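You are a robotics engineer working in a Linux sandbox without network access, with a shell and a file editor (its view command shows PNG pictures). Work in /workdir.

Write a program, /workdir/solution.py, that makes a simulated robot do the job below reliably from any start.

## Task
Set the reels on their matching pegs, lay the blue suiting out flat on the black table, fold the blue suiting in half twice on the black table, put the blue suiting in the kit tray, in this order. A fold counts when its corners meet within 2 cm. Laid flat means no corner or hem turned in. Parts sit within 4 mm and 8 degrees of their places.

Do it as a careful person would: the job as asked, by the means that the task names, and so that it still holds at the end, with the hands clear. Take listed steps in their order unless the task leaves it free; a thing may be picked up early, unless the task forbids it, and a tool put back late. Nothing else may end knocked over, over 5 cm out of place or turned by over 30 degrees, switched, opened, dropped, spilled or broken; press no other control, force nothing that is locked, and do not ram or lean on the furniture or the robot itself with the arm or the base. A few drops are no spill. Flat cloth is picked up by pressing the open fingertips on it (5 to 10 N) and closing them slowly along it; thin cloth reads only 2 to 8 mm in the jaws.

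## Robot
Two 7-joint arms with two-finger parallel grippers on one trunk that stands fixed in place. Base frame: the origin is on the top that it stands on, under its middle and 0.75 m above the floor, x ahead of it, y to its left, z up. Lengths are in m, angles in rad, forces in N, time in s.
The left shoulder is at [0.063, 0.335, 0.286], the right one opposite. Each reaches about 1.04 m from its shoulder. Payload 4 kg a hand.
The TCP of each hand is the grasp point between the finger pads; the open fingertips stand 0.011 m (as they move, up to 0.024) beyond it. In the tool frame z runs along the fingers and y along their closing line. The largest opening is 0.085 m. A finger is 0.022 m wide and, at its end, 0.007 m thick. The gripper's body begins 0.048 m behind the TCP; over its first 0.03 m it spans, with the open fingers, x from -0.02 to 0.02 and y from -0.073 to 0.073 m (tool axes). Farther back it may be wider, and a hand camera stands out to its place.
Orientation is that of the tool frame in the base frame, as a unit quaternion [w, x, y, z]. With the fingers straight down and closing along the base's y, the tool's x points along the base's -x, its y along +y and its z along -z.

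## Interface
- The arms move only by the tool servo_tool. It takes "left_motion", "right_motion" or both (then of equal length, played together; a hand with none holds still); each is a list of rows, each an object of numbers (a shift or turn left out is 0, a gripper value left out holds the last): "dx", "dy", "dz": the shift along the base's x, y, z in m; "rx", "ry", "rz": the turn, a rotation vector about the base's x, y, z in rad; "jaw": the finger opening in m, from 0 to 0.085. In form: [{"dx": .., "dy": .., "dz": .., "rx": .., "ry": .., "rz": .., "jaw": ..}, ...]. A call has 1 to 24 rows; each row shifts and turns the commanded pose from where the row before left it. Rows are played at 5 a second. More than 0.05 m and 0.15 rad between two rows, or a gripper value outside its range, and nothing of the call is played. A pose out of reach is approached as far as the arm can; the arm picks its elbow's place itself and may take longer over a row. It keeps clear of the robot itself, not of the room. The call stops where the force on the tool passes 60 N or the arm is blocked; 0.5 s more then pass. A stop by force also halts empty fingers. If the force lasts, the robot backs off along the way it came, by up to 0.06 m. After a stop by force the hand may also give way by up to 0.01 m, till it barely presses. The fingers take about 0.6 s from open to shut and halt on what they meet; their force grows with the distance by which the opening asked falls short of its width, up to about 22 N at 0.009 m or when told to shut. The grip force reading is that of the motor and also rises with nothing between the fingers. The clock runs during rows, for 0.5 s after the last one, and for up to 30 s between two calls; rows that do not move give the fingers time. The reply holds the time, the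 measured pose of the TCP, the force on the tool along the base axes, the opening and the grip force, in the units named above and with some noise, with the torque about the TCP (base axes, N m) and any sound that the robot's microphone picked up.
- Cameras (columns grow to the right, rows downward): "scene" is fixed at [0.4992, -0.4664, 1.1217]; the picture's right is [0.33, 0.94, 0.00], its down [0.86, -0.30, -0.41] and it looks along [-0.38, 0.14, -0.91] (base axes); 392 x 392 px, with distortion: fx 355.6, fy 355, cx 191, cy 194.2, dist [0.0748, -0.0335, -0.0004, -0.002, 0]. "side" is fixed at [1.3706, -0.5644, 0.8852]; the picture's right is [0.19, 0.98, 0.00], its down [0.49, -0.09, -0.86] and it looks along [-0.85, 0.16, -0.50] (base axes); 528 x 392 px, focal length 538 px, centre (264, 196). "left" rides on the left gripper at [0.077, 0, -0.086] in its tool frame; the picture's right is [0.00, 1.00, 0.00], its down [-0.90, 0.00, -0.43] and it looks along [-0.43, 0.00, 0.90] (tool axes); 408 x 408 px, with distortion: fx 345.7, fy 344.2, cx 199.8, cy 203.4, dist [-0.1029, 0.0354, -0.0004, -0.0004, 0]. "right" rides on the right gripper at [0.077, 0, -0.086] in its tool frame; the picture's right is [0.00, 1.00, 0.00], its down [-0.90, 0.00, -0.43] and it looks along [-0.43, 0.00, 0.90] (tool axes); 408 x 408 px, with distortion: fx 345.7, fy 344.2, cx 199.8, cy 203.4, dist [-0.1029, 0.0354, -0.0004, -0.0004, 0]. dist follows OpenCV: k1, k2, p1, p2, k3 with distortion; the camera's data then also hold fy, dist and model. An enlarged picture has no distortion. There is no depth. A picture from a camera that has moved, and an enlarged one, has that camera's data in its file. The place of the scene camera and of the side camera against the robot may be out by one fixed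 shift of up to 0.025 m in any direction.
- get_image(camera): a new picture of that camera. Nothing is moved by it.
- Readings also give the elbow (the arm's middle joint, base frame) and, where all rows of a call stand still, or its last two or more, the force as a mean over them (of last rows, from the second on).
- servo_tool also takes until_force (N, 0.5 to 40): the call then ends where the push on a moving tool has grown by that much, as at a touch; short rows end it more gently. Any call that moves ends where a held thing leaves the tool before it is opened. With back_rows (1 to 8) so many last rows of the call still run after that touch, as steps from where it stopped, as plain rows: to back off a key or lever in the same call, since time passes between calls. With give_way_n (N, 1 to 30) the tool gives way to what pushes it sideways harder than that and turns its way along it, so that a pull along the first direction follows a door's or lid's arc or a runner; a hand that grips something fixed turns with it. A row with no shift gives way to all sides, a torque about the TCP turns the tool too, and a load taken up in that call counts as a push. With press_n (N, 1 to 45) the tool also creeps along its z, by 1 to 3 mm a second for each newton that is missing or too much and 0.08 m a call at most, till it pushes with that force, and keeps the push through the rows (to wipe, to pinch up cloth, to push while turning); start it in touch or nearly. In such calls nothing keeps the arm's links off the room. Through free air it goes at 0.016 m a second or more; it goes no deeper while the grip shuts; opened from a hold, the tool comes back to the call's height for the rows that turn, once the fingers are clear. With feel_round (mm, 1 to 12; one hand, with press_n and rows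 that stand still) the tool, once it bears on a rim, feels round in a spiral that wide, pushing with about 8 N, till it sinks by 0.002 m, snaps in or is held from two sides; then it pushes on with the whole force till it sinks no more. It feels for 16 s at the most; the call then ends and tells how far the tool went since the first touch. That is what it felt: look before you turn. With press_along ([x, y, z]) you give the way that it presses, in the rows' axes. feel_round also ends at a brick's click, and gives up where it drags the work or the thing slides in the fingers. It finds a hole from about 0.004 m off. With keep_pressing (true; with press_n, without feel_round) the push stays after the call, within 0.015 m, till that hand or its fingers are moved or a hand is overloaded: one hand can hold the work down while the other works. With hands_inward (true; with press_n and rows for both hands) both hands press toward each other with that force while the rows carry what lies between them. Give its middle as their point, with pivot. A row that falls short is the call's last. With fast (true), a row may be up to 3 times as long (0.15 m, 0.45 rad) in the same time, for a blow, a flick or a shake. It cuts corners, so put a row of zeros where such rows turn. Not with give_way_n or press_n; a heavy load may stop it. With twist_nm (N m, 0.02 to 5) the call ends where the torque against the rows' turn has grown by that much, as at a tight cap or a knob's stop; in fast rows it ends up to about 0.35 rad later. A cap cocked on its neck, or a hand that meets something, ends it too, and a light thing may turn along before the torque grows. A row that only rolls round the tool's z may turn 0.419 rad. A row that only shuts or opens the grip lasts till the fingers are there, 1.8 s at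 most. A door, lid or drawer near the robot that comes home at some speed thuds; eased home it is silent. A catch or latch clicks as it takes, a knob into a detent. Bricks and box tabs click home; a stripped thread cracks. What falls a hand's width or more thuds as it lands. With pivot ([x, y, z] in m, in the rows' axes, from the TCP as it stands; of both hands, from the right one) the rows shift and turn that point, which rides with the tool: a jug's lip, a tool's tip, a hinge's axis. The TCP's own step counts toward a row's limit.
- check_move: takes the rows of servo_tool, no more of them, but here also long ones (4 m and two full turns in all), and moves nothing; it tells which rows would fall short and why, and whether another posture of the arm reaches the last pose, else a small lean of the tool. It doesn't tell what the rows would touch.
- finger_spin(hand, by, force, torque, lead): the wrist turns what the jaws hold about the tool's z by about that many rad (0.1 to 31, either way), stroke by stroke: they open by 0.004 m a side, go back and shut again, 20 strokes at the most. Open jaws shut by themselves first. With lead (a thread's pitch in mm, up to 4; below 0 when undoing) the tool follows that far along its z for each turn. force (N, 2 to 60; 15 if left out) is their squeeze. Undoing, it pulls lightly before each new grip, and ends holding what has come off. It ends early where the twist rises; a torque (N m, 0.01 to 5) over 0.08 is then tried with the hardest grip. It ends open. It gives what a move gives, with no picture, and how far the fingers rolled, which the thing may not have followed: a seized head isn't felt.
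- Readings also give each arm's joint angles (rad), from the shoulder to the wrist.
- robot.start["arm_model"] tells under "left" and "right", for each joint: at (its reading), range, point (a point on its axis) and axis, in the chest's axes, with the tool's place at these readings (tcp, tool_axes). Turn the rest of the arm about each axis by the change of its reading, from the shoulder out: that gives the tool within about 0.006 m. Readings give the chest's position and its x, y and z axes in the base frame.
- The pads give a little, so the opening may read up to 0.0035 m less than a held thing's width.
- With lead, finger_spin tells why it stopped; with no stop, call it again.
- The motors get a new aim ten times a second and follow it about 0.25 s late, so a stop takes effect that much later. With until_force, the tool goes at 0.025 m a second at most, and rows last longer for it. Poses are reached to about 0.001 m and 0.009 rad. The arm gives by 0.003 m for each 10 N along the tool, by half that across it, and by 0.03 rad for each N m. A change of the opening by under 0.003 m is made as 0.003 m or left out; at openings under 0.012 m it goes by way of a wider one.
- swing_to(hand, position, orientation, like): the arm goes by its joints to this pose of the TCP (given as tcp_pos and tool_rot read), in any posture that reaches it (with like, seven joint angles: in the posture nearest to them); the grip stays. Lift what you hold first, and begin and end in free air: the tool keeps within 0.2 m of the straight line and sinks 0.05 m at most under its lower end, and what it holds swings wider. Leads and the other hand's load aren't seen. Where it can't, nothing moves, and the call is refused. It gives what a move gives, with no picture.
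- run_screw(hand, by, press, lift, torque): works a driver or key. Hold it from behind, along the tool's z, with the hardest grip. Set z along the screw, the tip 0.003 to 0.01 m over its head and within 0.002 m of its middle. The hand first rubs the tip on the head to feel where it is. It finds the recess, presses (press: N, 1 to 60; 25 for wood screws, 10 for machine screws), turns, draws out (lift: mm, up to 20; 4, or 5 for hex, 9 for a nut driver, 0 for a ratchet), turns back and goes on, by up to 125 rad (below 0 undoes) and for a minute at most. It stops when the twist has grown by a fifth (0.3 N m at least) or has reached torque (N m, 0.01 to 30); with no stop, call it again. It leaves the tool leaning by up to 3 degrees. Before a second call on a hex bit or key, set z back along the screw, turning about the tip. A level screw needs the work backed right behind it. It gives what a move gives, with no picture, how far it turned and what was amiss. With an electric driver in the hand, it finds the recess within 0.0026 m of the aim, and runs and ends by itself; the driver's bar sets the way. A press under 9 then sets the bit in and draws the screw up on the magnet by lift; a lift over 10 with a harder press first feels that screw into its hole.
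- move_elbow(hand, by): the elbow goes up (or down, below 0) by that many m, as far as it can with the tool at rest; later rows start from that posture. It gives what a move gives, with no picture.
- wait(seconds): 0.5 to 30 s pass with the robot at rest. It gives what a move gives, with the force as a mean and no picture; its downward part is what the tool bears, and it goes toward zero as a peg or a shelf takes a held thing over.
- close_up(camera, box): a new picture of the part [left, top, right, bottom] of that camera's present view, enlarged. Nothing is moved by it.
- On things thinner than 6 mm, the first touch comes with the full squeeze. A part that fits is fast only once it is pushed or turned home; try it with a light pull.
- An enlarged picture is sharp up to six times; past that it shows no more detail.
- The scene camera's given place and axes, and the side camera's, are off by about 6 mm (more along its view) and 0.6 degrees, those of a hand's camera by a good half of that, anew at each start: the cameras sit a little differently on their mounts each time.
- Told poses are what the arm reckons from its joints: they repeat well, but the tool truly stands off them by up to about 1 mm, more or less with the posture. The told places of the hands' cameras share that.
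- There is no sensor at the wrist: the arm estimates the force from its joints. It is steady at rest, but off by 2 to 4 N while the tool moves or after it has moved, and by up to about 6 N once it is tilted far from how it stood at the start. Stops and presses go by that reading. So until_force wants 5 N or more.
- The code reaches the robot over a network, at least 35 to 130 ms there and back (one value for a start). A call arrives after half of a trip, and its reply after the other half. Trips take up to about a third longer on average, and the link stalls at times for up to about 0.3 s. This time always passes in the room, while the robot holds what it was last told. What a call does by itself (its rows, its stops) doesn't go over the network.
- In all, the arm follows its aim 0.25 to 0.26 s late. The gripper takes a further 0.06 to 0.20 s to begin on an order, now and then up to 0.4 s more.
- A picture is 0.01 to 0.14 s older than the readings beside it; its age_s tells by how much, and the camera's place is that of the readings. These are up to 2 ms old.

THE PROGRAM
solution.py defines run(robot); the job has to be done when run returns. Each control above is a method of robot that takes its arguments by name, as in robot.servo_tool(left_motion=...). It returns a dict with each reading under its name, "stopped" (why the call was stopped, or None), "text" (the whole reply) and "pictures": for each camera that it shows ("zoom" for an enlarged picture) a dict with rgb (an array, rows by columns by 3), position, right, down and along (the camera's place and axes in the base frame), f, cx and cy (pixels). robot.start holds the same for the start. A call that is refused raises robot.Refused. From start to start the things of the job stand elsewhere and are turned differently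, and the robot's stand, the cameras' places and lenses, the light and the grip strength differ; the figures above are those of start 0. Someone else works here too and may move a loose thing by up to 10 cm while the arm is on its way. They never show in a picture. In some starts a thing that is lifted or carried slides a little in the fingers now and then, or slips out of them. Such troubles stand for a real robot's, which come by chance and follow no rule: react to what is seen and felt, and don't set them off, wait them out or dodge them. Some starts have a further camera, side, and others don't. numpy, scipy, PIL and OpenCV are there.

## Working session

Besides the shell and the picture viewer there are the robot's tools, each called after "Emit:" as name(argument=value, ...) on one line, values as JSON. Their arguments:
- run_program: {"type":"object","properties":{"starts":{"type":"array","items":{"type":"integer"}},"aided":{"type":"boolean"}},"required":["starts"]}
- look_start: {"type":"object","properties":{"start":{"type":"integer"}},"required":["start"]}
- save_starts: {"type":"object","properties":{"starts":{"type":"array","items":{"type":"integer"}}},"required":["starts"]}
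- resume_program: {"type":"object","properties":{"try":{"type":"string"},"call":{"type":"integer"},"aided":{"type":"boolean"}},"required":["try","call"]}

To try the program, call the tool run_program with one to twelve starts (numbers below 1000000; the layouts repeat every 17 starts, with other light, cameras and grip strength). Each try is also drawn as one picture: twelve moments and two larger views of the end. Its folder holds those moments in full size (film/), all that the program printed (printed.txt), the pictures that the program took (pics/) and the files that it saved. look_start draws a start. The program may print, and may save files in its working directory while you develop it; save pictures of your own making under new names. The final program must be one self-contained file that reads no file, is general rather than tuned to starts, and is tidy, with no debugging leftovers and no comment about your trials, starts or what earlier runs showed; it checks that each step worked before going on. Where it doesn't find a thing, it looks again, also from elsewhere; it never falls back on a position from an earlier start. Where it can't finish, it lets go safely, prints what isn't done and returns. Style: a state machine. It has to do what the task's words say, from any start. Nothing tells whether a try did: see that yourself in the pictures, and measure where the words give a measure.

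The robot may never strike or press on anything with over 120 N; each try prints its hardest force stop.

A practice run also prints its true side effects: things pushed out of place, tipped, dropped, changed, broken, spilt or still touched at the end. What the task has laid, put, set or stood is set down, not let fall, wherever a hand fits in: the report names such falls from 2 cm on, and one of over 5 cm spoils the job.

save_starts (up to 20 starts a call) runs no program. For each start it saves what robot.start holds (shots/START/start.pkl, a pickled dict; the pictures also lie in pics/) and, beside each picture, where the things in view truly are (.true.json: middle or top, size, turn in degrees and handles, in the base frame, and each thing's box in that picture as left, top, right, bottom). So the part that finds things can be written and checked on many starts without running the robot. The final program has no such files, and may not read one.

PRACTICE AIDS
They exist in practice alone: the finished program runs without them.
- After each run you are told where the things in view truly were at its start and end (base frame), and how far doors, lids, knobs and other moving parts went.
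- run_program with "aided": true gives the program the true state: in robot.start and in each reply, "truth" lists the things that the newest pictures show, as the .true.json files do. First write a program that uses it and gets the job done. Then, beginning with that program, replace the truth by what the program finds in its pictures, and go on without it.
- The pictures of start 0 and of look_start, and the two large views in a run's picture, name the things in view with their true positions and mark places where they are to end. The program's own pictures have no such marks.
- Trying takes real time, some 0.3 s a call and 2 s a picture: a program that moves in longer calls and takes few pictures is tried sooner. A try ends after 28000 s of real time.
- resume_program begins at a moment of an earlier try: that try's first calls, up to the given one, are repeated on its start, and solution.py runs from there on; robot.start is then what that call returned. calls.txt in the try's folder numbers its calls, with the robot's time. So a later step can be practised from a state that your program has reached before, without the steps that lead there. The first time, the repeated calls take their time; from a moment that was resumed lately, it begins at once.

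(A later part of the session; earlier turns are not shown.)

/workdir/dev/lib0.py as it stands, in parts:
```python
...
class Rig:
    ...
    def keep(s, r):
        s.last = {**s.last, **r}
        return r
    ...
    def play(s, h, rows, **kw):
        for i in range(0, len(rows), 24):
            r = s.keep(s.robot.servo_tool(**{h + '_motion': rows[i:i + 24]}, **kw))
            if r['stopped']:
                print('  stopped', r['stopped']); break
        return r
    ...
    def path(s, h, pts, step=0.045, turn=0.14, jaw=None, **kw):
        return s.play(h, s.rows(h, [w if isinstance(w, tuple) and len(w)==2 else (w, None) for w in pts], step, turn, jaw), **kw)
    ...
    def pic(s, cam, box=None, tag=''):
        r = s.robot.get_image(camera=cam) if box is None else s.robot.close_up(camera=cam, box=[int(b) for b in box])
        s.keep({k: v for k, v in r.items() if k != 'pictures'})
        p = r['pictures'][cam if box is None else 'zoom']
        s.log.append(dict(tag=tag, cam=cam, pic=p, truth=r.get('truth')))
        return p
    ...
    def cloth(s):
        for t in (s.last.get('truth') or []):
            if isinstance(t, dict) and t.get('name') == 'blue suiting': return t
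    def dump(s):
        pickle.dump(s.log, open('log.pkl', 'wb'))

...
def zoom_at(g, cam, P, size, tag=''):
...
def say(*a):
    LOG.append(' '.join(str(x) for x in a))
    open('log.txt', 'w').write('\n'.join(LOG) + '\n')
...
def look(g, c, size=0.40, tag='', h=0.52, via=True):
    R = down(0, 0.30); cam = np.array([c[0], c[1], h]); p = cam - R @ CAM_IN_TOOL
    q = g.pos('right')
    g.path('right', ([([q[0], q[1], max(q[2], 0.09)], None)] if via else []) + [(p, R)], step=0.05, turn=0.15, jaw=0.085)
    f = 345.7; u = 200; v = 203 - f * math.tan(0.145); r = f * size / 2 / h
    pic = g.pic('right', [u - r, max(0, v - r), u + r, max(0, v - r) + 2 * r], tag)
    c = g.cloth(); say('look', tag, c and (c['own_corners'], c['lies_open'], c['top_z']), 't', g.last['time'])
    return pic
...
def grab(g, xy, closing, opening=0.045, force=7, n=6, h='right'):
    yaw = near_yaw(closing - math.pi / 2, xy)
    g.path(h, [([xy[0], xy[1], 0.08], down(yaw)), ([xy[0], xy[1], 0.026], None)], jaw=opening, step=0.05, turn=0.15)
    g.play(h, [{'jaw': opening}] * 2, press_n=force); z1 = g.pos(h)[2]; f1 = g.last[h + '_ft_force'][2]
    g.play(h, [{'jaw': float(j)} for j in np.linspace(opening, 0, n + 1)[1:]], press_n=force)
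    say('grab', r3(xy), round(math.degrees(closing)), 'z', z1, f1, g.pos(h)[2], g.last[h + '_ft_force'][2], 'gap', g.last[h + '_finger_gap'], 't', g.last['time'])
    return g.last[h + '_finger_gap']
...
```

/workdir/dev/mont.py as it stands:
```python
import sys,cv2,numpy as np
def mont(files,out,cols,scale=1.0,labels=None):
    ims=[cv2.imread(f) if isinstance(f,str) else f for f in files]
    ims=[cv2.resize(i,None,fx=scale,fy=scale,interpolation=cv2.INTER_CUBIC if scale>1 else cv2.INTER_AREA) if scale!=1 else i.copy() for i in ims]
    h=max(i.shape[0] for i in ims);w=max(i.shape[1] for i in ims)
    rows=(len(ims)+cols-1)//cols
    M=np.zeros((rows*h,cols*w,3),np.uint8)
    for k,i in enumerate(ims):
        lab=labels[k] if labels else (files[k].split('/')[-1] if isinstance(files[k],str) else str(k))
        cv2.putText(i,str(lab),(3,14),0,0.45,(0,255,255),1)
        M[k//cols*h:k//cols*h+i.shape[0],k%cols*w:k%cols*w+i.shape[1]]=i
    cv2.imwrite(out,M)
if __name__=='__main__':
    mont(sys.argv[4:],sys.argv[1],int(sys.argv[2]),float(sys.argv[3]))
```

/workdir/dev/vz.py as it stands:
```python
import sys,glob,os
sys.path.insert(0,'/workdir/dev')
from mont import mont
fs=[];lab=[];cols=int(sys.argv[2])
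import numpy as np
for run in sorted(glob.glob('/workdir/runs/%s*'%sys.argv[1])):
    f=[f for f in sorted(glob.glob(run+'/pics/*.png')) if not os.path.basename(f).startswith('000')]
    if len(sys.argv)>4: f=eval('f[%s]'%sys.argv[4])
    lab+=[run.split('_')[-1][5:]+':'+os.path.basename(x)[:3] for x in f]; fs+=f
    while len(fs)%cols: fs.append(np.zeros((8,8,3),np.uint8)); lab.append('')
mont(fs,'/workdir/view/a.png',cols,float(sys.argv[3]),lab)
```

Emit:
run_program(starts=[0,17,2,4,9], aided=true)

```text
start 0: the program ran to its end; ended at 62 s after 37 calls; force stops 0; side effects: none; picture: runs/008_start0/film.png
truly, at the start (base frame, m): kit tray middle [0.19, -0.056, 0.02], turned -4.0 degrees; cream thread reel middle [0.235, -0.129, 0.031], turned -4.0 degrees; teal thread reel middle [0.131, -0.114, 0.031], turned -4.0 degrees; orange thread reel middle [0.149, -0.033, 0.031], turned -4.0 degrees; purple thread reel middle [0.246, -0.048, 0.031], turned -4.0 degrees; blue suiting middle [0.043, -0.79, 0.013], its own corners [[-0.052, -0.8, 0.0], [-0.028, -0.708, 0.0], [0.006, -0.696, 0.003], [0.137, -0.892, 0.0]], 33% lying open; black table top [-0.057, -0.129, 0.0], turned 90.0 degrees; kit tray top [0.188, -0.086, 0.005], turned -4.0 degrees
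truly, at the end (base frame, m): kit tray middle [0.19, -0.056, 0.02], turned -4.0 degrees; cream thread reel middle [0.235, -0.129, 0.031], turned -4.0 degrees; teal thread reel middle [0.131, -0.114, 0.031], turned -4.0 degrees; orange thread reel middle [0.149, -0.033, 0.031], turned -4.0 degrees; purple thread reel middle [0.246, -0.048, 0.031], turned -4.0 degrees; blue suiting middle [0.034, -0.763, 0.002], its own corners [[-0.074, -0.887, 0.0], [-0.126, -0.652, 0.0], [0.155, -0.598, 0.0], [0.183, -0.891, 0.0]], 89% lying open; black table top [-0.057, -0.129, 0.0], turned 90.0 degrees; kit tray top [0.188, -0.086, 0.005], turned -4.0 degrees

start 17: the program ran to its end; ended at 71 s after 37 calls; force stops 0; side effects: none; picture: runs/008_start17/film.png
truly, at the start (base frame, m): kit tray middle [0.19, -0.056, 0.02], turned -4.0 degrees; cream thread reel middle [0.235, -0.129, 0.031], turned -4.0 degrees; teal thread reel middle [0.131, -0.114, 0.031], turned -4.0 degrees; orange thread reel middle [0.149, -0.033, 0.031], turned -4.0 degrees; purple thread reel middle [0.246, -0.048, 0.031], turned -4.0 degrees; blue suiting middle [0.043, -0.79, 0.013], its own corners [[-0.052, -0.8, 0.0], [-0.028, -0.708, 0.0], [0.006, -0.696, 0.003], [0.137, -0.892, 0.0]], 33% lying open; black table top [-0.057, -0.129, 0.0], turned 90.0 degrees; kit tray top [0.188, -0.086, 0.005], turned -4.0 degrees
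truly, at the end (base frame, m): kit tray middle [0.19, -0.056, 0.02], turned -4.0 degrees; cream thread reel middle [0.235, -0.129, 0.031], turned -4.0 degrees; teal thread reel middle [0.131, -0.114, 0.031], turned -4.0 degrees; orange thread reel middle [0.149, -0.033, 0.031], turned -4.0 degrees; purple thread reel middle [0.246, -0.048, 0.031], turned -4.0 degrees; blue suiting middle [0.037, -0.708, 0.006], its own corners [[-0.067, -0.691, 0.025], [-0.08, -0.58, 0.0], [0.205, -0.602, 0.003], [0.124, -0.887, 0.0]], 76% lying open; black table top [-0.057, -0.129, 0.0], turned 90.0 degrees; kit tray top [0.188, -0.086, 0.005], turned -4.0 degrees

start 2: the program ran to its end; ended at 62 s after 37 calls; force stops 0; side effects: none; picture: runs/008_start2/film.png
truly, at the start (base frame, m): kit tray middle [0.221, -0.154, 0.02], turned 89.0 degrees; cream thread reel middle [0.292, -0.105, 0.031], turned 89.0 degrees; teal thread reel middle [0.283, -0.21, 0.031], turned 89.0 degrees; orange thread reel middle [0.201, -0.196, 0.031], turned 89.0 degrees; purple thread reel middle [0.21, -0.098, 0.031], turned 89.0 degrees; blue suiting middle [0.09, -0.758, 0.013], its own corners [[0.03, -0.821, 0.004], [0.01, -0.695, 0.014], [0.05, -0.722, 0.02], [0.215, -0.829, 0.0]], 32% lying open; black table top [-0.057, -0.129, 0.0], turned 90.0 degrees; kit tray top [0.252, -0.155, 0.005], turned 89.0 degrees
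truly, at the end (base frame, m): kit tray middle [0.221, -0.154, 0.02], turned 89.0 degrees; cream thread reel middle [0.292, -0.105, 0.031], turned 89.0 degrees; teal thread reel middle [0.283, -0.21, 0.031], turned 89.0 degrees; orange thread reel middle [0.201, -0.196, 0.031], turned 89.0 degrees; purple thread reel middle [0.21, -0.098, 0.031], turned 89.0 degrees; blue suiting middle [0.076, -0.775, 0.005], its own corners [[0.029, -0.871, 0.037], [-0.077, -0.763, 0.0], [0.064, -0.572, 0.001], [0.266, -0.787, 0.0]], 75% lying open; black table top [-0.057, -0.129, 0.0], turned 90.0 degrees; kit tray top [0.252, -0.155, 0.005], turned 89.0 degrees

start 4: the program ran to its end; ended at 64 s after 37 calls; force stops 0; side effects: none; picture: runs/008_start4/film.png
truly, at the start (base frame, m): kit tray middle [0.22, -0.071, 0.02], turned -2.0 degrees; cream thread reel middle [0.268, -0.142, 0.031], turned -2.0 degrees; teal thread reel middle [0.163, -0.131, 0.031], turned -2.0 degrees; orange thread reel middle [0.179, -0.049, 0.031], turned -2.0 degrees; purple thread reel middle [0.276, -0.06, 0.031], turned -2.0 degrees; blue suiting middle [0.092, -0.765, 0.012], its own corners [[0.01, -0.77, 0.0], [0.044, -0.674, 0.0], [0.104, -0.668, 0.036], [0.184, -0.881, 0.0]], 37% lying open; black table top [-0.057, -0.128, 0.0], turned 90.0 degrees; kit tray top [0.219, -0.101, 0.005], turned -2.0 degrees
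truly, at the end (base frame, m): kit tray middle [0.22, -0.071, 0.02], turned -2.0 degrees; cream thread reel middle [0.268, -0.142, 0.031], turned -2.0 degrees; teal thread reel middle [0.163, -0.131, 0.031], turned -2.0 degrees; orange thread reel middle [0.179, -0.049, 0.031], turned -2.0 degrees; purple thread reel middle [0.276, -0.06, 0.031], turned -2.0 degrees; blue suiting middle [0.042, -0.757, 0.005], its own corners [[-0.056, -0.799, 0.0], [-0.074, -0.644, 0.0], [0.172, -0.608, 0.001], [0.165, -0.904, 0.0]], 69% lying open; black table top [-0.057, -0.128, 0.0], turned 90.0 degrees; kit tray top [0.219, -0.101, 0.005], turned -2.0 degrees

start 9: the program ran to its end; ended at 73 s after 37 calls; force stops 0; side effects: none; picture: runs/008_start9/film.png
truly, at the start (base frame, m): kit tray middle [0.235, -0.069, 0.02], turned -8.0 degrees; cream thread reel middle [0.274, -0.146, 0.031], turned -8.0 degrees; teal thread reel middle [0.171, -0.122, 0.031], turned -8.0 degrees; orange thread reel middle [0.196, -0.043, 0.031], turned -8.0 degrees; purple thread reel middle [0.292, -0.065, 0.031], turned -8.0 degrees; blue suiting middle [0.091, -0.721, 0.015], its own corners [[0.005, -0.743, 0.01], [0.025, -0.647, 0.023], [0.046, -0.659, 0.004], [0.211, -0.792, 0.0]], 28% lying open; black table top [-0.057, -0.129, 0.0], turned 90.0 degrees; kit tray top [0.231, -0.099, 0.005], turned -8.0 degrees
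truly, at the end (base frame, m): kit tray middle [0.235, -0.069, 0.02], turned -8.0 degrees; cream thread reel middle [0.274, -0.146, 0.031], turned -8.0 degrees; teal thread reel middle [0.171, -0.122, 0.031], turned -8.0 degrees; orange thread reel middle [0.196, -0.043, 0.031], turned -8.0 degrees; purple thread reel middle [0.292, -0.065, 0.031], turned -8.0 degrees; blue suiting middle [0.003, -0.801, 0.008], its own corners [[-0.08, -0.863, 0.004], [-0.091, -0.745, 0.006], [-0.073, -0.721, 0.0], [0.159, -0.808, 0.0]], 41% lying open; black table top [-0.057, -0.129, 0.0], turned 90.0 degrees; kit tray top [0.231, -0.099, 0.005], turned -8.0 degrees
```

```bash
cd /workdir; python3 dev/vz.py 007 8 0.62; cut -c1-150 runs/007_start0/log.txt | grep -v "^it"
```

```text
Traceback (most recent call last):
  File "/workdir/dev/vz.py", line 11, in <module>
    mont(fs,'/workdir/view/a.png',cols,float(sys.argv[3]),lab)
    ~~~~^^^^^^^^^^^^^^^^^^^^^^^^^^^^^^^^^^^^^^^^^^^^^^^^^^^^^^
  File "/workdir/dev/mont.py", line 5, in mont
    h=max(i.shape[0] for i in ims);w=max(i.shape[1] for i in ims)
ValueError: max() iterable argument is empty
cut: runs/007_start0/log.txt: No such file or directory
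```

View /workdir/view/a.png

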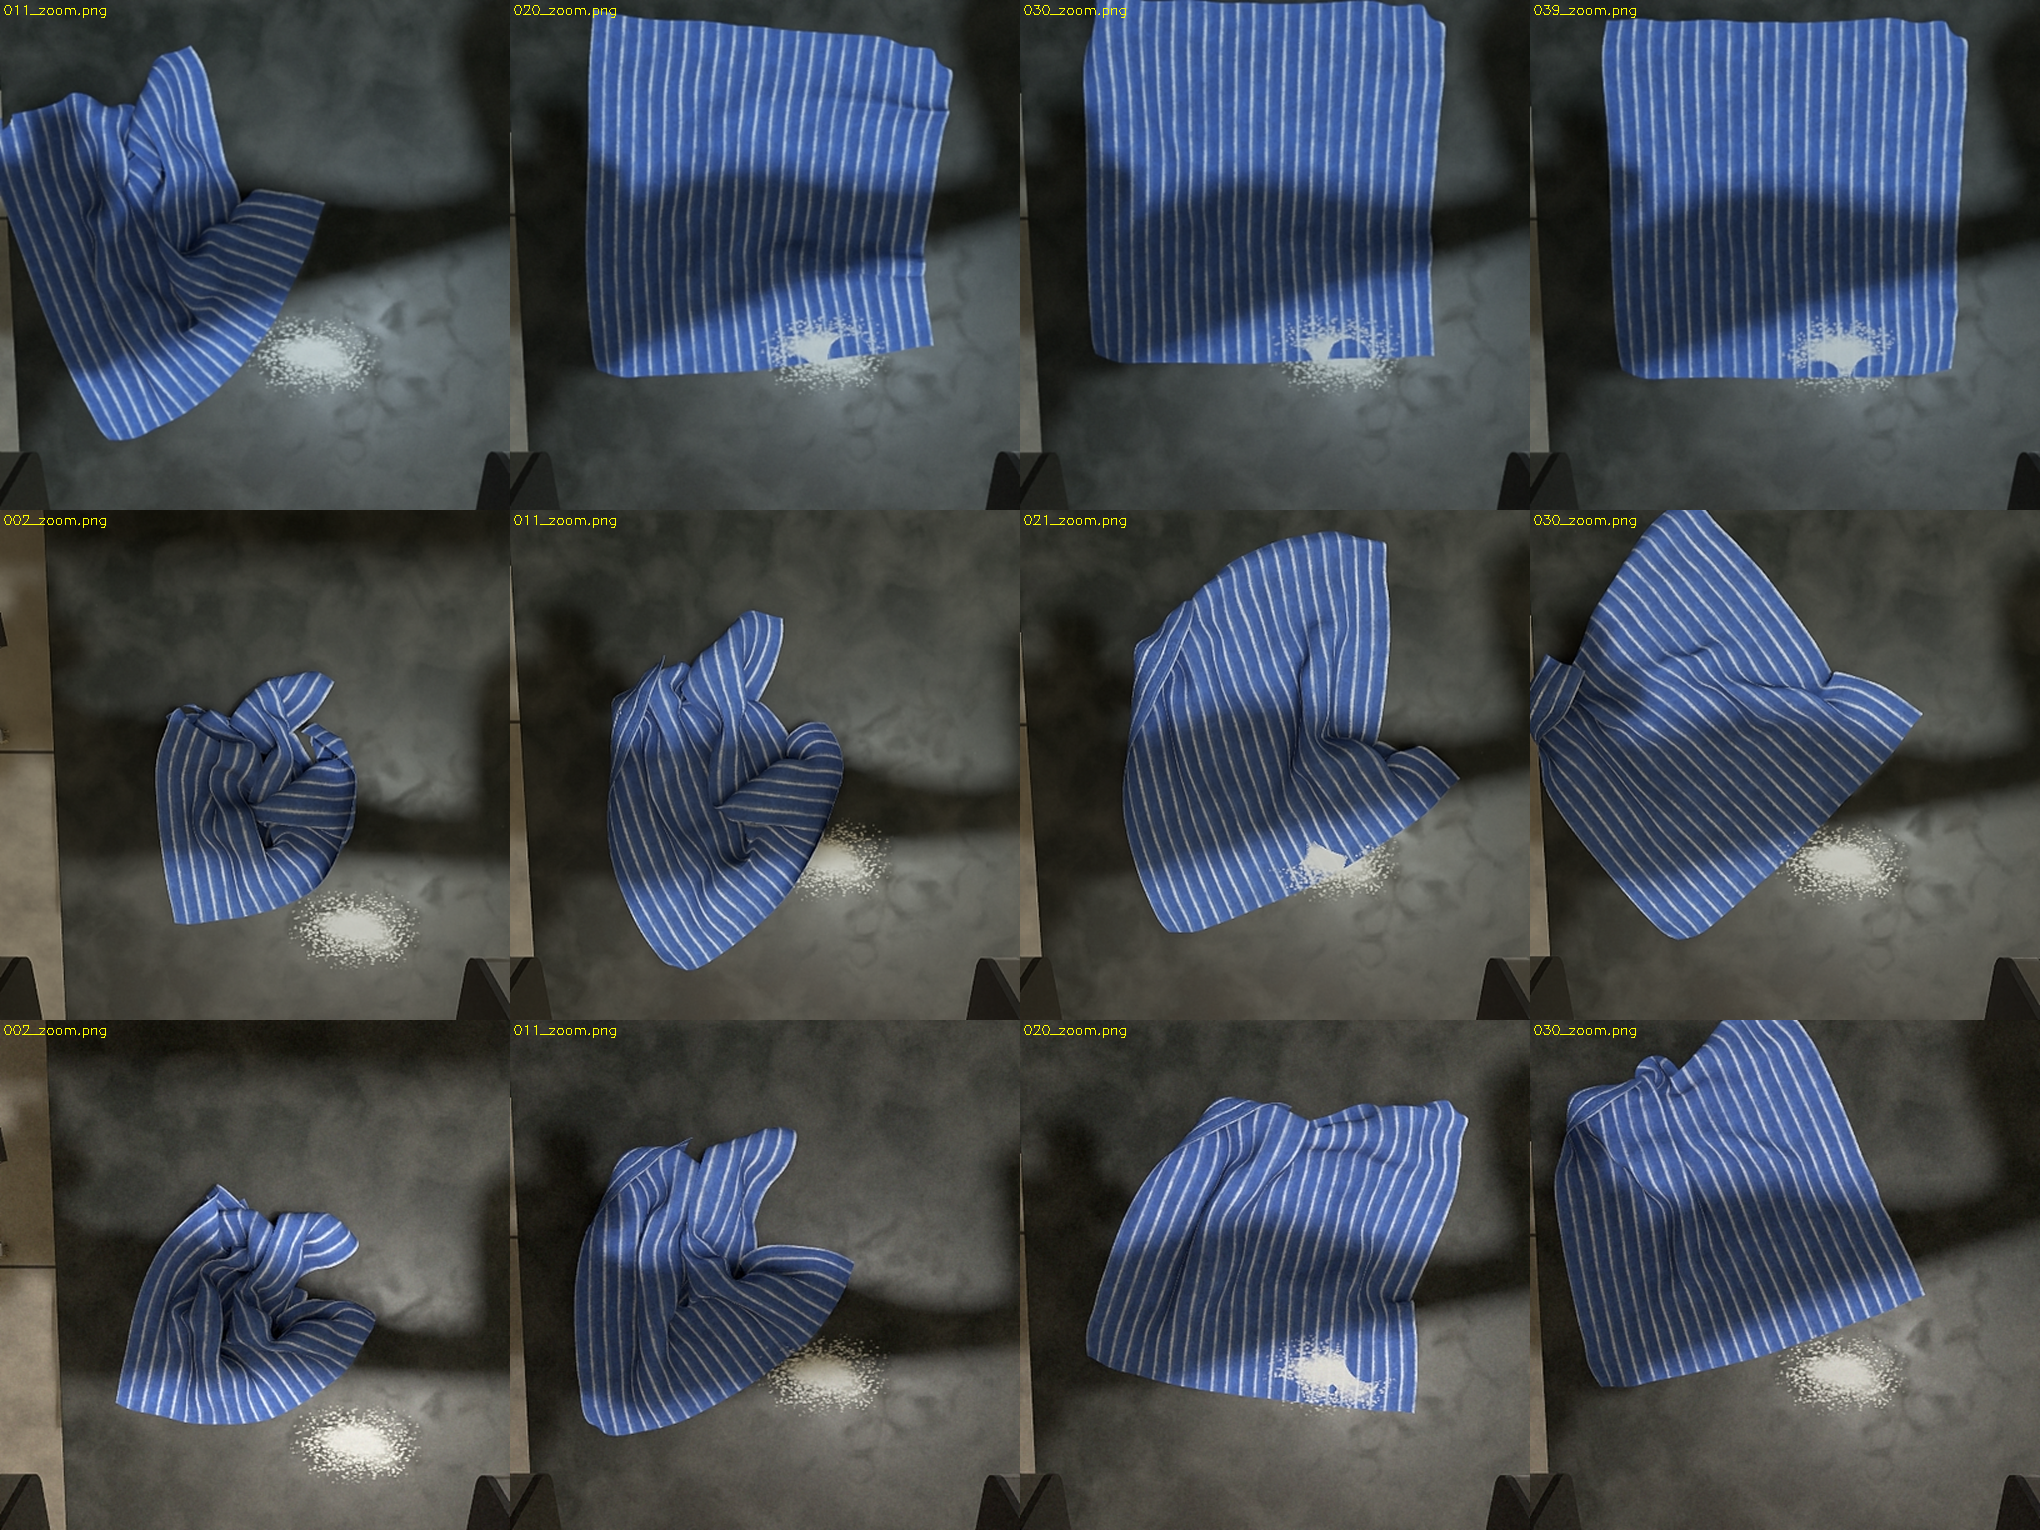

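```bash
cd /workdir; sed -i "s|^fs=\[\];lab|if sys.argv[1]=='L': sys.argv[1]=sorted(os.listdir('/workdir/runs'))[-1][:3]\nfs=[];lab|" dev/vz.py; python3 dev/vz.py L 8 0.6; cut -c1-150 runs/008_start0/log.txt | grep -v "^it"
```

```text
look start ([[-0.052, -0.8, 0.0], [-0.028, -0.708, 0.0], [0.006, -0.696, 0.003], [0.137, -0.892, 0.0]], 0.33, 0.048) t 2.5
slide [0.123, -0.877] [0.205, -0.841] z 0.0251 [1.0, 0.7, 2.5] [0.205, -0.842, 0.025] [-2.0, 0.1, 5.9] dt 0.7 1.8
look it0 ([[-0.026, -0.782, 0.02], [-0.028, -0.708, 0.0], [0.02, -0.686, 0.0], [0.22, -0.857, 0.0]], 0.41, 0.048) t 10.4
slide [-0.013, -0.721] [-0.065, -0.599] z 0.0258 [0.9, 1.0, 1.4] [-0.065, -0.6, 0.025] [0.9, -1.2, 3.7] dt 0.8 2.3
look it1 ([[-0.069, -0.699, 0.018], [-0.088, -0.595, 0.0], [0.095, -0.593, 0.0], [0.131, -0.875, 0.0]], 0.56, 0.04) t 19.1
slide [-0.05, -0.704] [-0.079, -0.829] z 0.0261 [0.9, 0.7, 1.3] [-0.078, -0.83, 0.026] [0.6, 4.1, 6.6] dt 0.8 2.4
look it2 ([[-0.117, -0.83, 0.012], [-0.167, -0.764, 0.0], [0.034, -0.624, 0.001], [0.146, -0.885, 0.0]], 0.6, 0.033) t 28.2
slide [0.029, -0.643] [0.156, -0.557] z 0.0263 [1.1, 1.1, 2.4] [0.156, -0.556, 0.025] [-1.1, 0.1, 3.8] dt 0.7 2.8
look it3 ([[-0.033, -0.779, 0.018], [-0.124, -0.634, 0.0], [0.149, -0.545, 0.0], [0.209, -0.834, 0.0]], 0.85, 0.036) t 37.0
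slide [-0.017, -0.768] [-0.033, -0.873] z 0.026 [0.9, 0.8, 1.6] [-0.033, -0.875, 0.025] [2.1, 3.0, 5.1] dt 0.8 2.1
look it4 ([[-0.05, -0.945, -0.056], [-0.164, -0.731, 0.0], [0.087, -0.604, 0.0], [0.208, -0.866, 0.0]], 0.92, 0.008) t 45.9
slide [-0.145, -0.738] [-0.102, -0.654] z 0.0252 [0.5, 0.9, 1.4] [-0.103, -0.656, 0.025] [-1.4, -1.4, 4.5] dt 0.7 2.0
look it5 ([[-0.103, -0.931, 0.0], [-0.123, -0.645, 0.0], [0.149, -0.6, 0.0], [0.188, -0.889, 0.0]], 0.95, 0.011) t 54.3
slide [-0.09, -0.916] [-0.043, -0.866] z 0.0254 [0.5, -0.6, 1.5] [-0.043, -0.868, 0.025] [0.3, -0.6, 5.5] dt 0.8 1.5
look it6 ([[-0.074, -0.887, 0.0], [-0.126, -0.652, 0.0], [0.155, -0.598, 0.0], [0.183, -0.891, 0.0]], 0.89, 0.022) t 62.0
```

View /workdir/view/a.png

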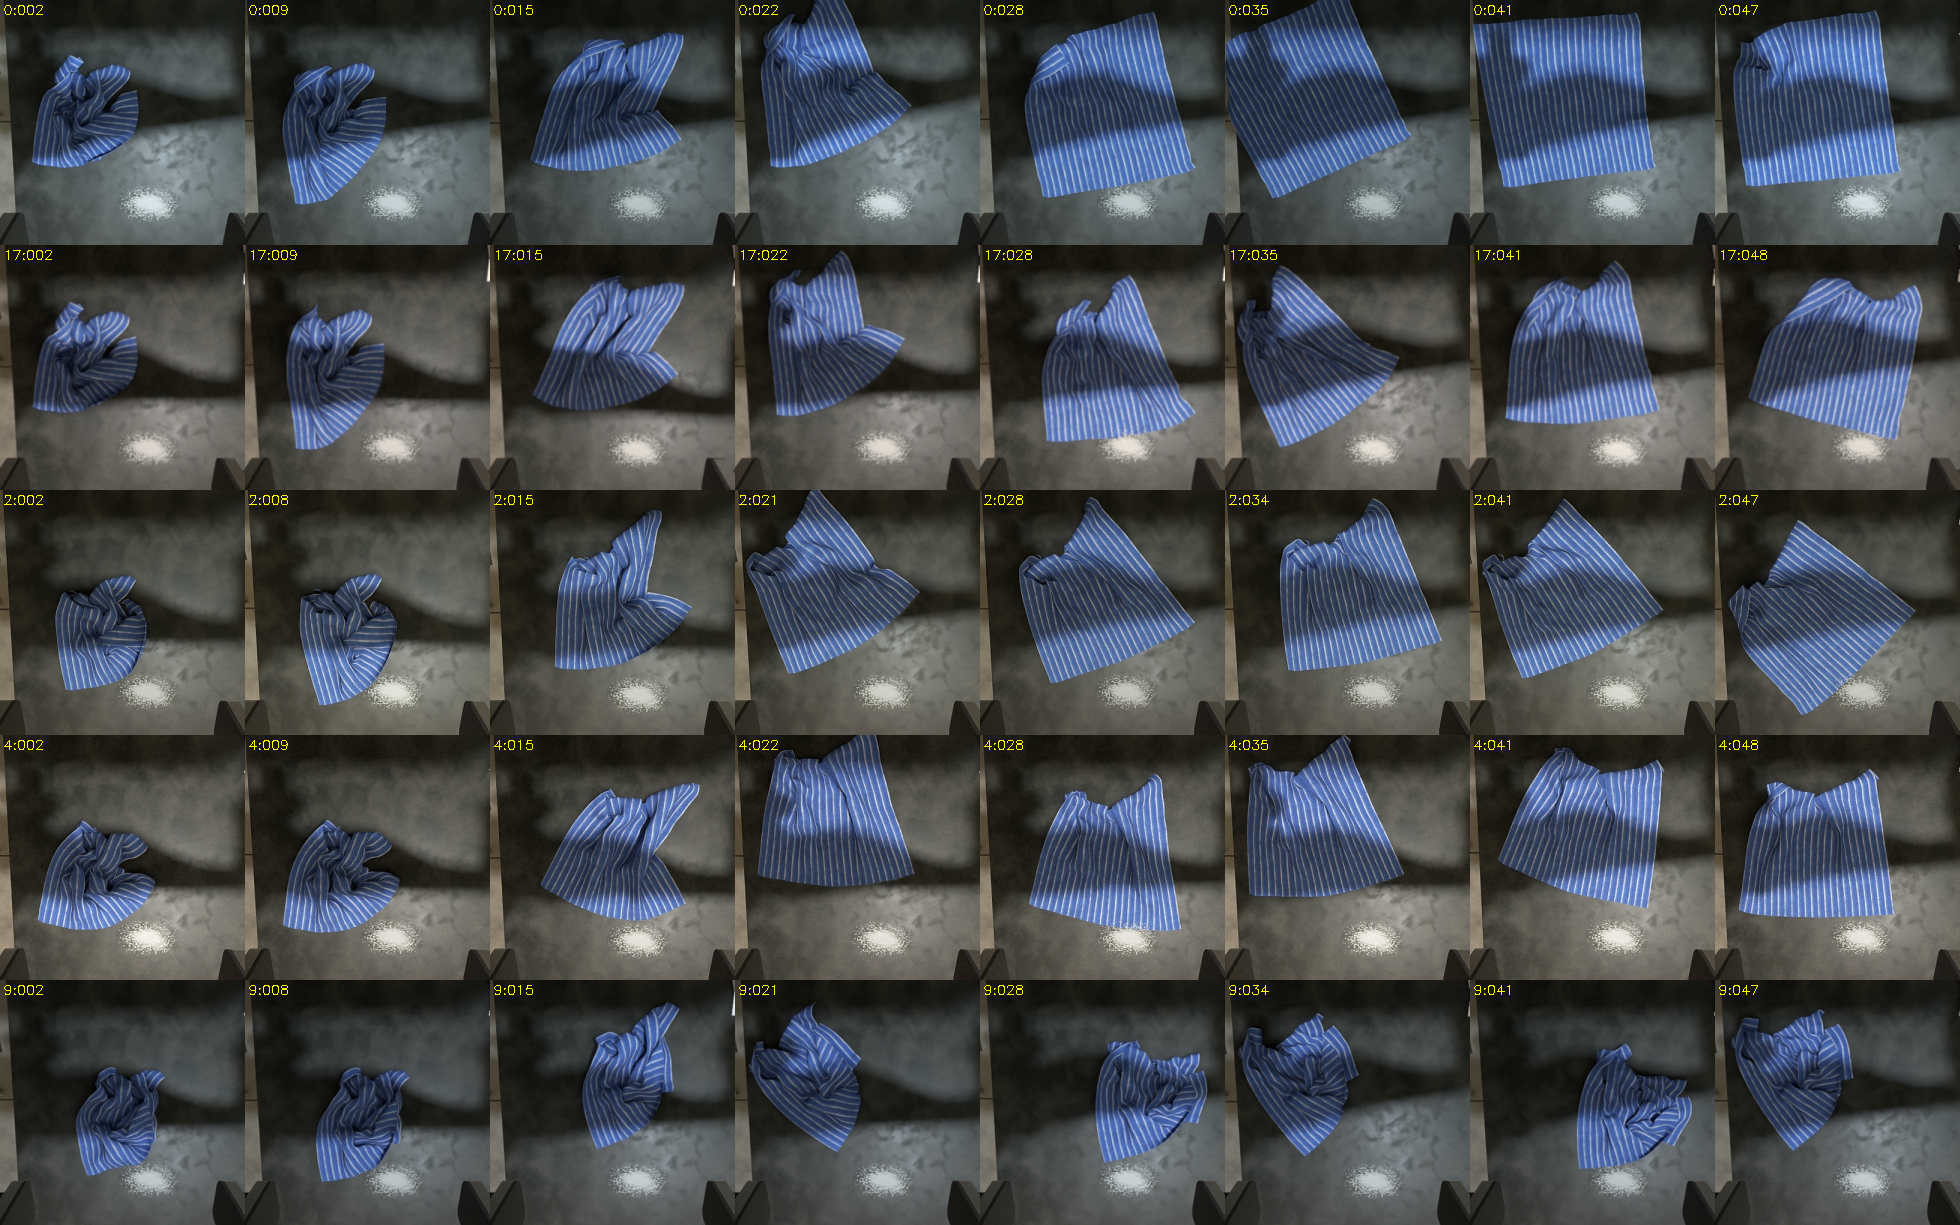

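```bash
cd /workdir
cat > dev/e6.py <<'E'
def side(g,P,size,tag=''):
    return zoom_at(g,'side',P,size,tag)
def run(robot):
    g = Rig(robot); g.keep(robot.wait(seconds=0.5))
    g.cams={'side':g.pic('side')}
    look(g,[0.09,-0.72],0.44,'start')
    C=np.array(g.cloth()['own_corners'])[:,:2]
    a=(C[0]+C[1])/2; b=(C[2]+C[3])/2; d=(b-a)/np.linalg.norm(b-a)
    p=a+d*0.022
    grab(g,p,math.atan2(d[1],d[0]),0.04)
    side(g,[*p,0.03],0.3)
    W=np.linalg.norm(b-a)
    pts=[(0.03,0.06),(0.08,0.10),(0.14,0.11),(0.20,0.09),(0.25,0.055),(W-0.02,0.035)]
    for k in range(0,6,2):
        g.path('right',[[*(a+d*s),z] for s,z in pts[k:k+2]],step=0.015)
        side(g,[0.09,-0.72,0.05],0.4); say(g.cloth()['own_corners'], g.last['right_finger_gap'])
    g.play('right',[{'jaw':0.04},{'dz':0.03}])
    look(g,[0.09,-0.72],0.44,'folded')
    side(g,[0.09,-0.72,0.05],0.4)
    g.dump()
E
cat dev/lib0.py dev/e6.py > solution.py
```

```text
(no output)
```

Emit:
resume_program(try="runs/006_start0", call=30, aided=true)

```text
start 0: the program ran to its end; ended at 90 s after 18 calls; force stops 0; side effects: none; picture: runs/009_start0/film.png
truly, at the start (base frame, m): kit tray middle [0.19, -0.056, 0.02], turned -4.0 degrees; cream thread reel middle [0.235, -0.129, 0.031], turned -4.0 degrees; teal thread reel middle [0.131, -0.114, 0.031], turned -4.0 degrees; orange thread reel middle [0.149, -0.033, 0.031], turned -4.0 degrees; purple thread reel middle [0.246, -0.048, 0.031], turned -4.0 degrees; blue suiting middle [0.043, -0.79, 0.013], its own corners [[-0.052, -0.8, 0.0], [-0.028, -0.708, 0.0], [0.006, -0.696, 0.003], [0.137, -0.892, 0.0]], 33% lying open; black table top [-0.057, -0.129, 0.0], turned 90.0 degrees; kit tray top [0.188, -0.086,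 0.005], turned -4.0 degrees
truly, at the end (base frame, m): kit tray middle [0.19, -0.056, 0.02], turned -4.0 degrees; cream thread reel middle [0.235, -0.129, 0.031], turned -4.0 degrees; teal thread reel middle [0.131, -0.114, 0.031], turned -4.0 degrees; orange thread reel middle [0.149, -0.033, 0.031], turned -4.0 degrees; purple thread reel middle [0.246, -0.048, 0.031], turned -4.0 degrees; blue suiting middle [0.16, -0.723, 0.004], its own corners [[0.113, -0.782, 0.002], [0.109, -0.691, 0.011], [0.227, -0.58, 0.001], [0.219, -0.863, 0.0]], 43% lying open; black table top [-0.057, -0.129, 0.0], turned 90.0 degrees; kit tray top [0.188, -0.086, 0.005], turned -4.0 degrees
```

```bash
cd /workdir; python3 dev/vz.py L 4 0.9 1:; cut -c1-150 runs/$(ls runs | tail -1)/log.txt
```

```text
look start ([[-0.052, -0.864, 0.0], [-0.038, -0.59, 0.0], [0.23, -0.576, 0.001], [0.232, -0.862, 0.0]], 0.98, 0.011) t 69.4
grab [-0.023, -0.726] 2 z 0.0236 7.2 0.0252 6.5 gap 0.002 t 77.3
[[-0.028, -0.782, 0.0], [-0.014, -0.647, 0.0], [0.22, -0.579, 0.001], [0.219, -0.863, 0.0]] 0.002
[[0.078, -0.759, 0.002], [0.081, -0.69, 0.0], [0.22, -0.579, 0.001], [0.219, -0.863, 0.0]] 0.002
[[0.113, -0.781, 0.002], [0.109, -0.691, 0.011], [0.227, -0.58, 0.001], [0.219, -0.863, 0.0]] 0.002
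look folded ([[0.113, -0.782, 0.002], [0.109, -0.691, 0.011], [0.227, -0.58, 0.001], [0.219, -0.863, 0.0]], 0.43, 0.028) t 89.7
```

View /workdir/view/a.png

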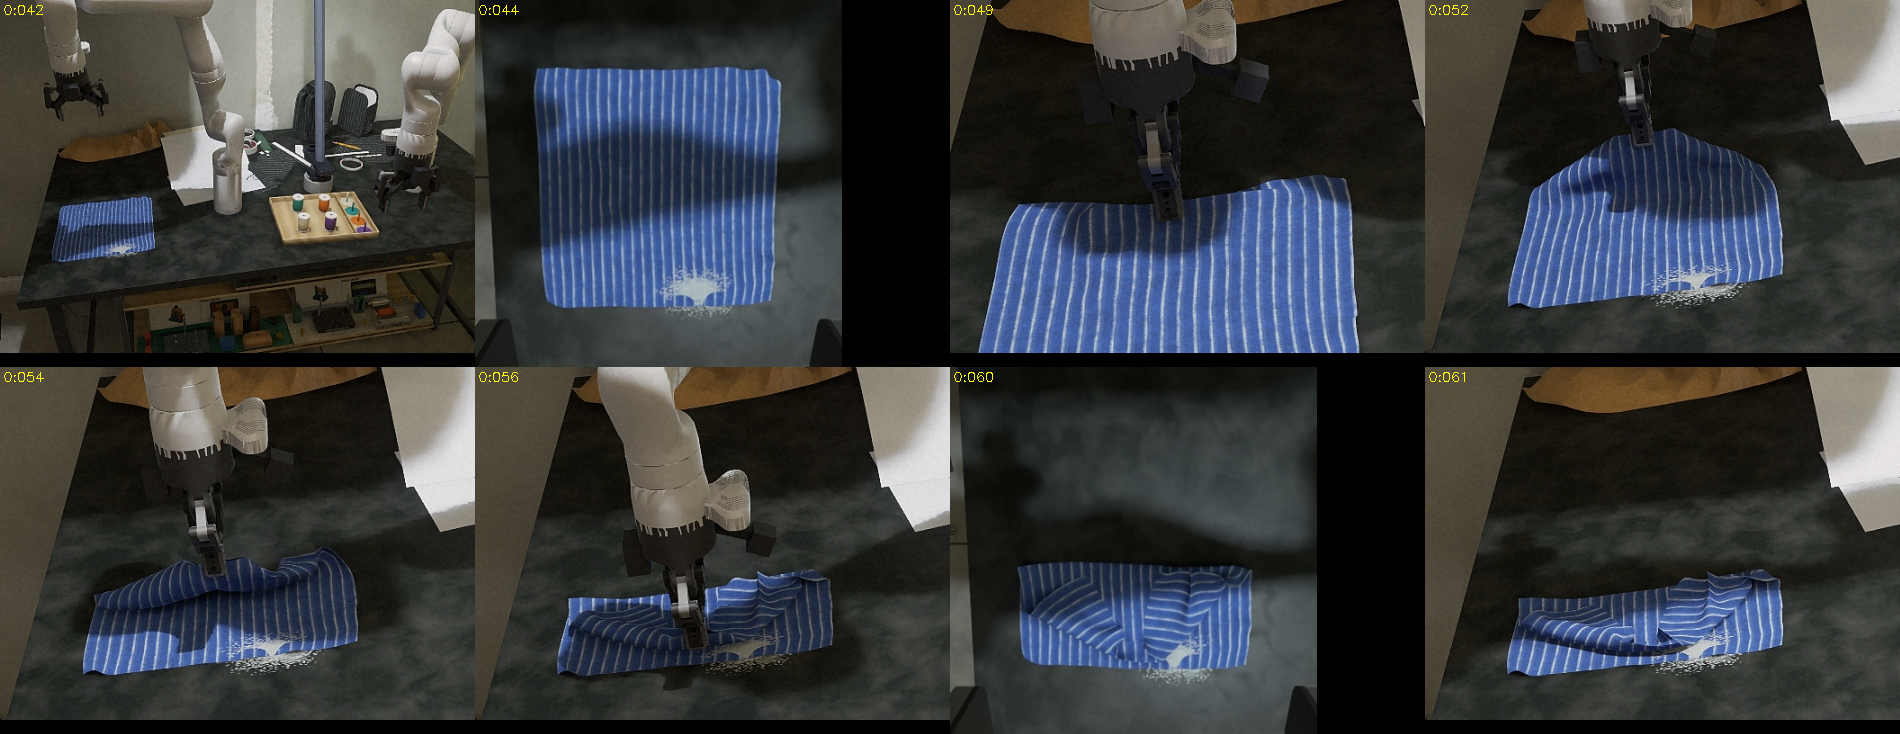

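```bash
cd /workdir; cat > dev/e7.py <<'E'
def side(g,P,size,tag=''):
    return zoom_at(g,'side',P,size,tag)
def run(robot):
    g = Rig(robot); g.keep(robot.wait(seconds=0.5))
    g.cams={'side':g.pic('side')}
    for i,j in ((0,3),(1,2)):
        c=g.cloth(); C=np.array(c['own_corners'])[:,:2]
        a=C[i]; b=C[j]; d=(b-a)/np.linalg.norm(b-a); W=np.linalg.norm(b-a)
        m=np.array(c['centre'][:2])-a; m/=np.linalg.norm(m)
        p=a+m*0.03
        n=np.array(c['centre'][:2])-b; n/=np.linalg.norm(n)
        q=b+n*0.025
        grab(g,p,math.atan2(m[1],m[0]),0.04)
        pts=[(0.12,0.06),(0.3,0.10),(0.5,0.11),(0.72,0.09),(0.9,0.055),(1,0.035)]
        for k in range(0,6,3):
            g.path('right',[[*(p+(q-p)*s),z] for s,z in pts[k:k+3]],step=0.015)
            side(g,[0.09,-0.72,0.05],0.4); say(g.cloth()['own_corners'], g.last['right_finger_gap'])
        g.play('right',[{'jaw':0.04},{'dz':0.03}])
        look(g,[0.09,-0.72],0.44,'folded')
        side(g,[0.09,-0.72,0.05],0.4)
    g.dump()
E
cat dev/lib0.py dev/e7.py > solution.py
```

```text
(no output)
```

Emit:
resume_program(try="runs/006_start0", call=30, aided=true)

```text
start 0: the program ran to its end; ended at 101 s after 24 calls; force stops 0; side effects: none; picture: runs/010_start0/film.png
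truly, at the start (base frame, m): kit tray middle [0.19, -0.056, 0.02], turned -4.0 degrees; cream thread reel middle [0.235, -0.129, 0.031], turned -4.0 degrees; teal thread reel middle [0.131, -0.114, 0.031], turned -4.0 degrees; orange thread reel middle [0.149, -0.033, 0.031], turned -4.0 degrees; purple thread reel middle [0.246, -0.048, 0.031], turned -4.0 degrees; blue suiting middle [0.043, -0.79, 0.013], its own corners [[-0.052, -0.8, 0.0], [-0.028, -0.708, 0.0], [0.006, -0.696, 0.003], [0.137, -0.892, 0.0]], 33% lying open; black table top [-0.057, -0.129, 0.0], turned 90.0 degrees; kit tray top [0.188, -0.086, 0.005], turned -4.0 degrees
truly, at the end (base frame, m): kit tray middle [0.19, -0.056, 0.02], turned -4.0 degrees; cream thread reel middle [0.235, -0.129, 0.031], turned -4.0 degrees; teal thread reel middle [0.131, -0.114, 0.031], turned -4.0 degrees; orange thread reel middle [0.149, -0.033, 0.031], turned -4.0 degrees; purple thread reel middle [0.246, -0.048, 0.031], turned -4.0 degrees; blue suiting middle [0.174, -0.693, 0.004], its own corners [[0.15, -0.825, 0.002], [0.173, -0.604, 0.002], [0.277, -0.559, 0.001], [0.241, -0.845, 0.0]], 53% lying open; black table top [-0.057, -0.129, 0.0], turned 90.0 degrees; kit tray top [0.188, -0.086, 0.005], turned -4.0 degrees
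```

```bash
cd /workdir; python3 dev/vz.py L 4 0.9 2:; cut -c1-150 runs/$(ls runs | tail -1)/log.txt
```

```text
grab [-0.031, -0.843] 44 z 0.0236 3.4 0.0252 8.2 gap 0.0016 t 74.2
[[0.077, -0.84, 0.07], [-0.062, -0.666, 0.0], [0.21, -0.585, 0.001], [0.226, -0.872, 0.0]] 0.0016
[[0.197, -0.844, 0.003], [-0.014, -0.763, 0.0], [0.193, -0.578, 0.001], [0.27, -0.856, 0.0]] 0.0016
look folded ([[0.198, -0.865, 0.002], [-0.014, -0.763, 0.0], [0.193, -0.578, 0.001], [0.27, -0.856, 0.0]], 0.64, 0.035) t 84.1
grab [0.016, -0.763] 0 z 0.0236 7.7 0.0253 7.7 gap 0.002 t 91.3
[[0.185, -0.87, 0.002], [0.098, -0.679, 0.064], [0.198, -0.578, 0.001], [0.27, -0.856, 0.0]] 0.002
[[0.15, -0.825, 0.002], [0.17, -0.599, 0.009], [0.277, -0.559, 0.001], [0.241, -0.845, 0.0]] 0.002
look folded ([[0.15, -0.825, 0.002], [0.173, -0.604, 0.002], [0.277, -0.559, 0.001], [0.241, -0.845, 0.0]], 0.53, 0.024) t 101.3
```

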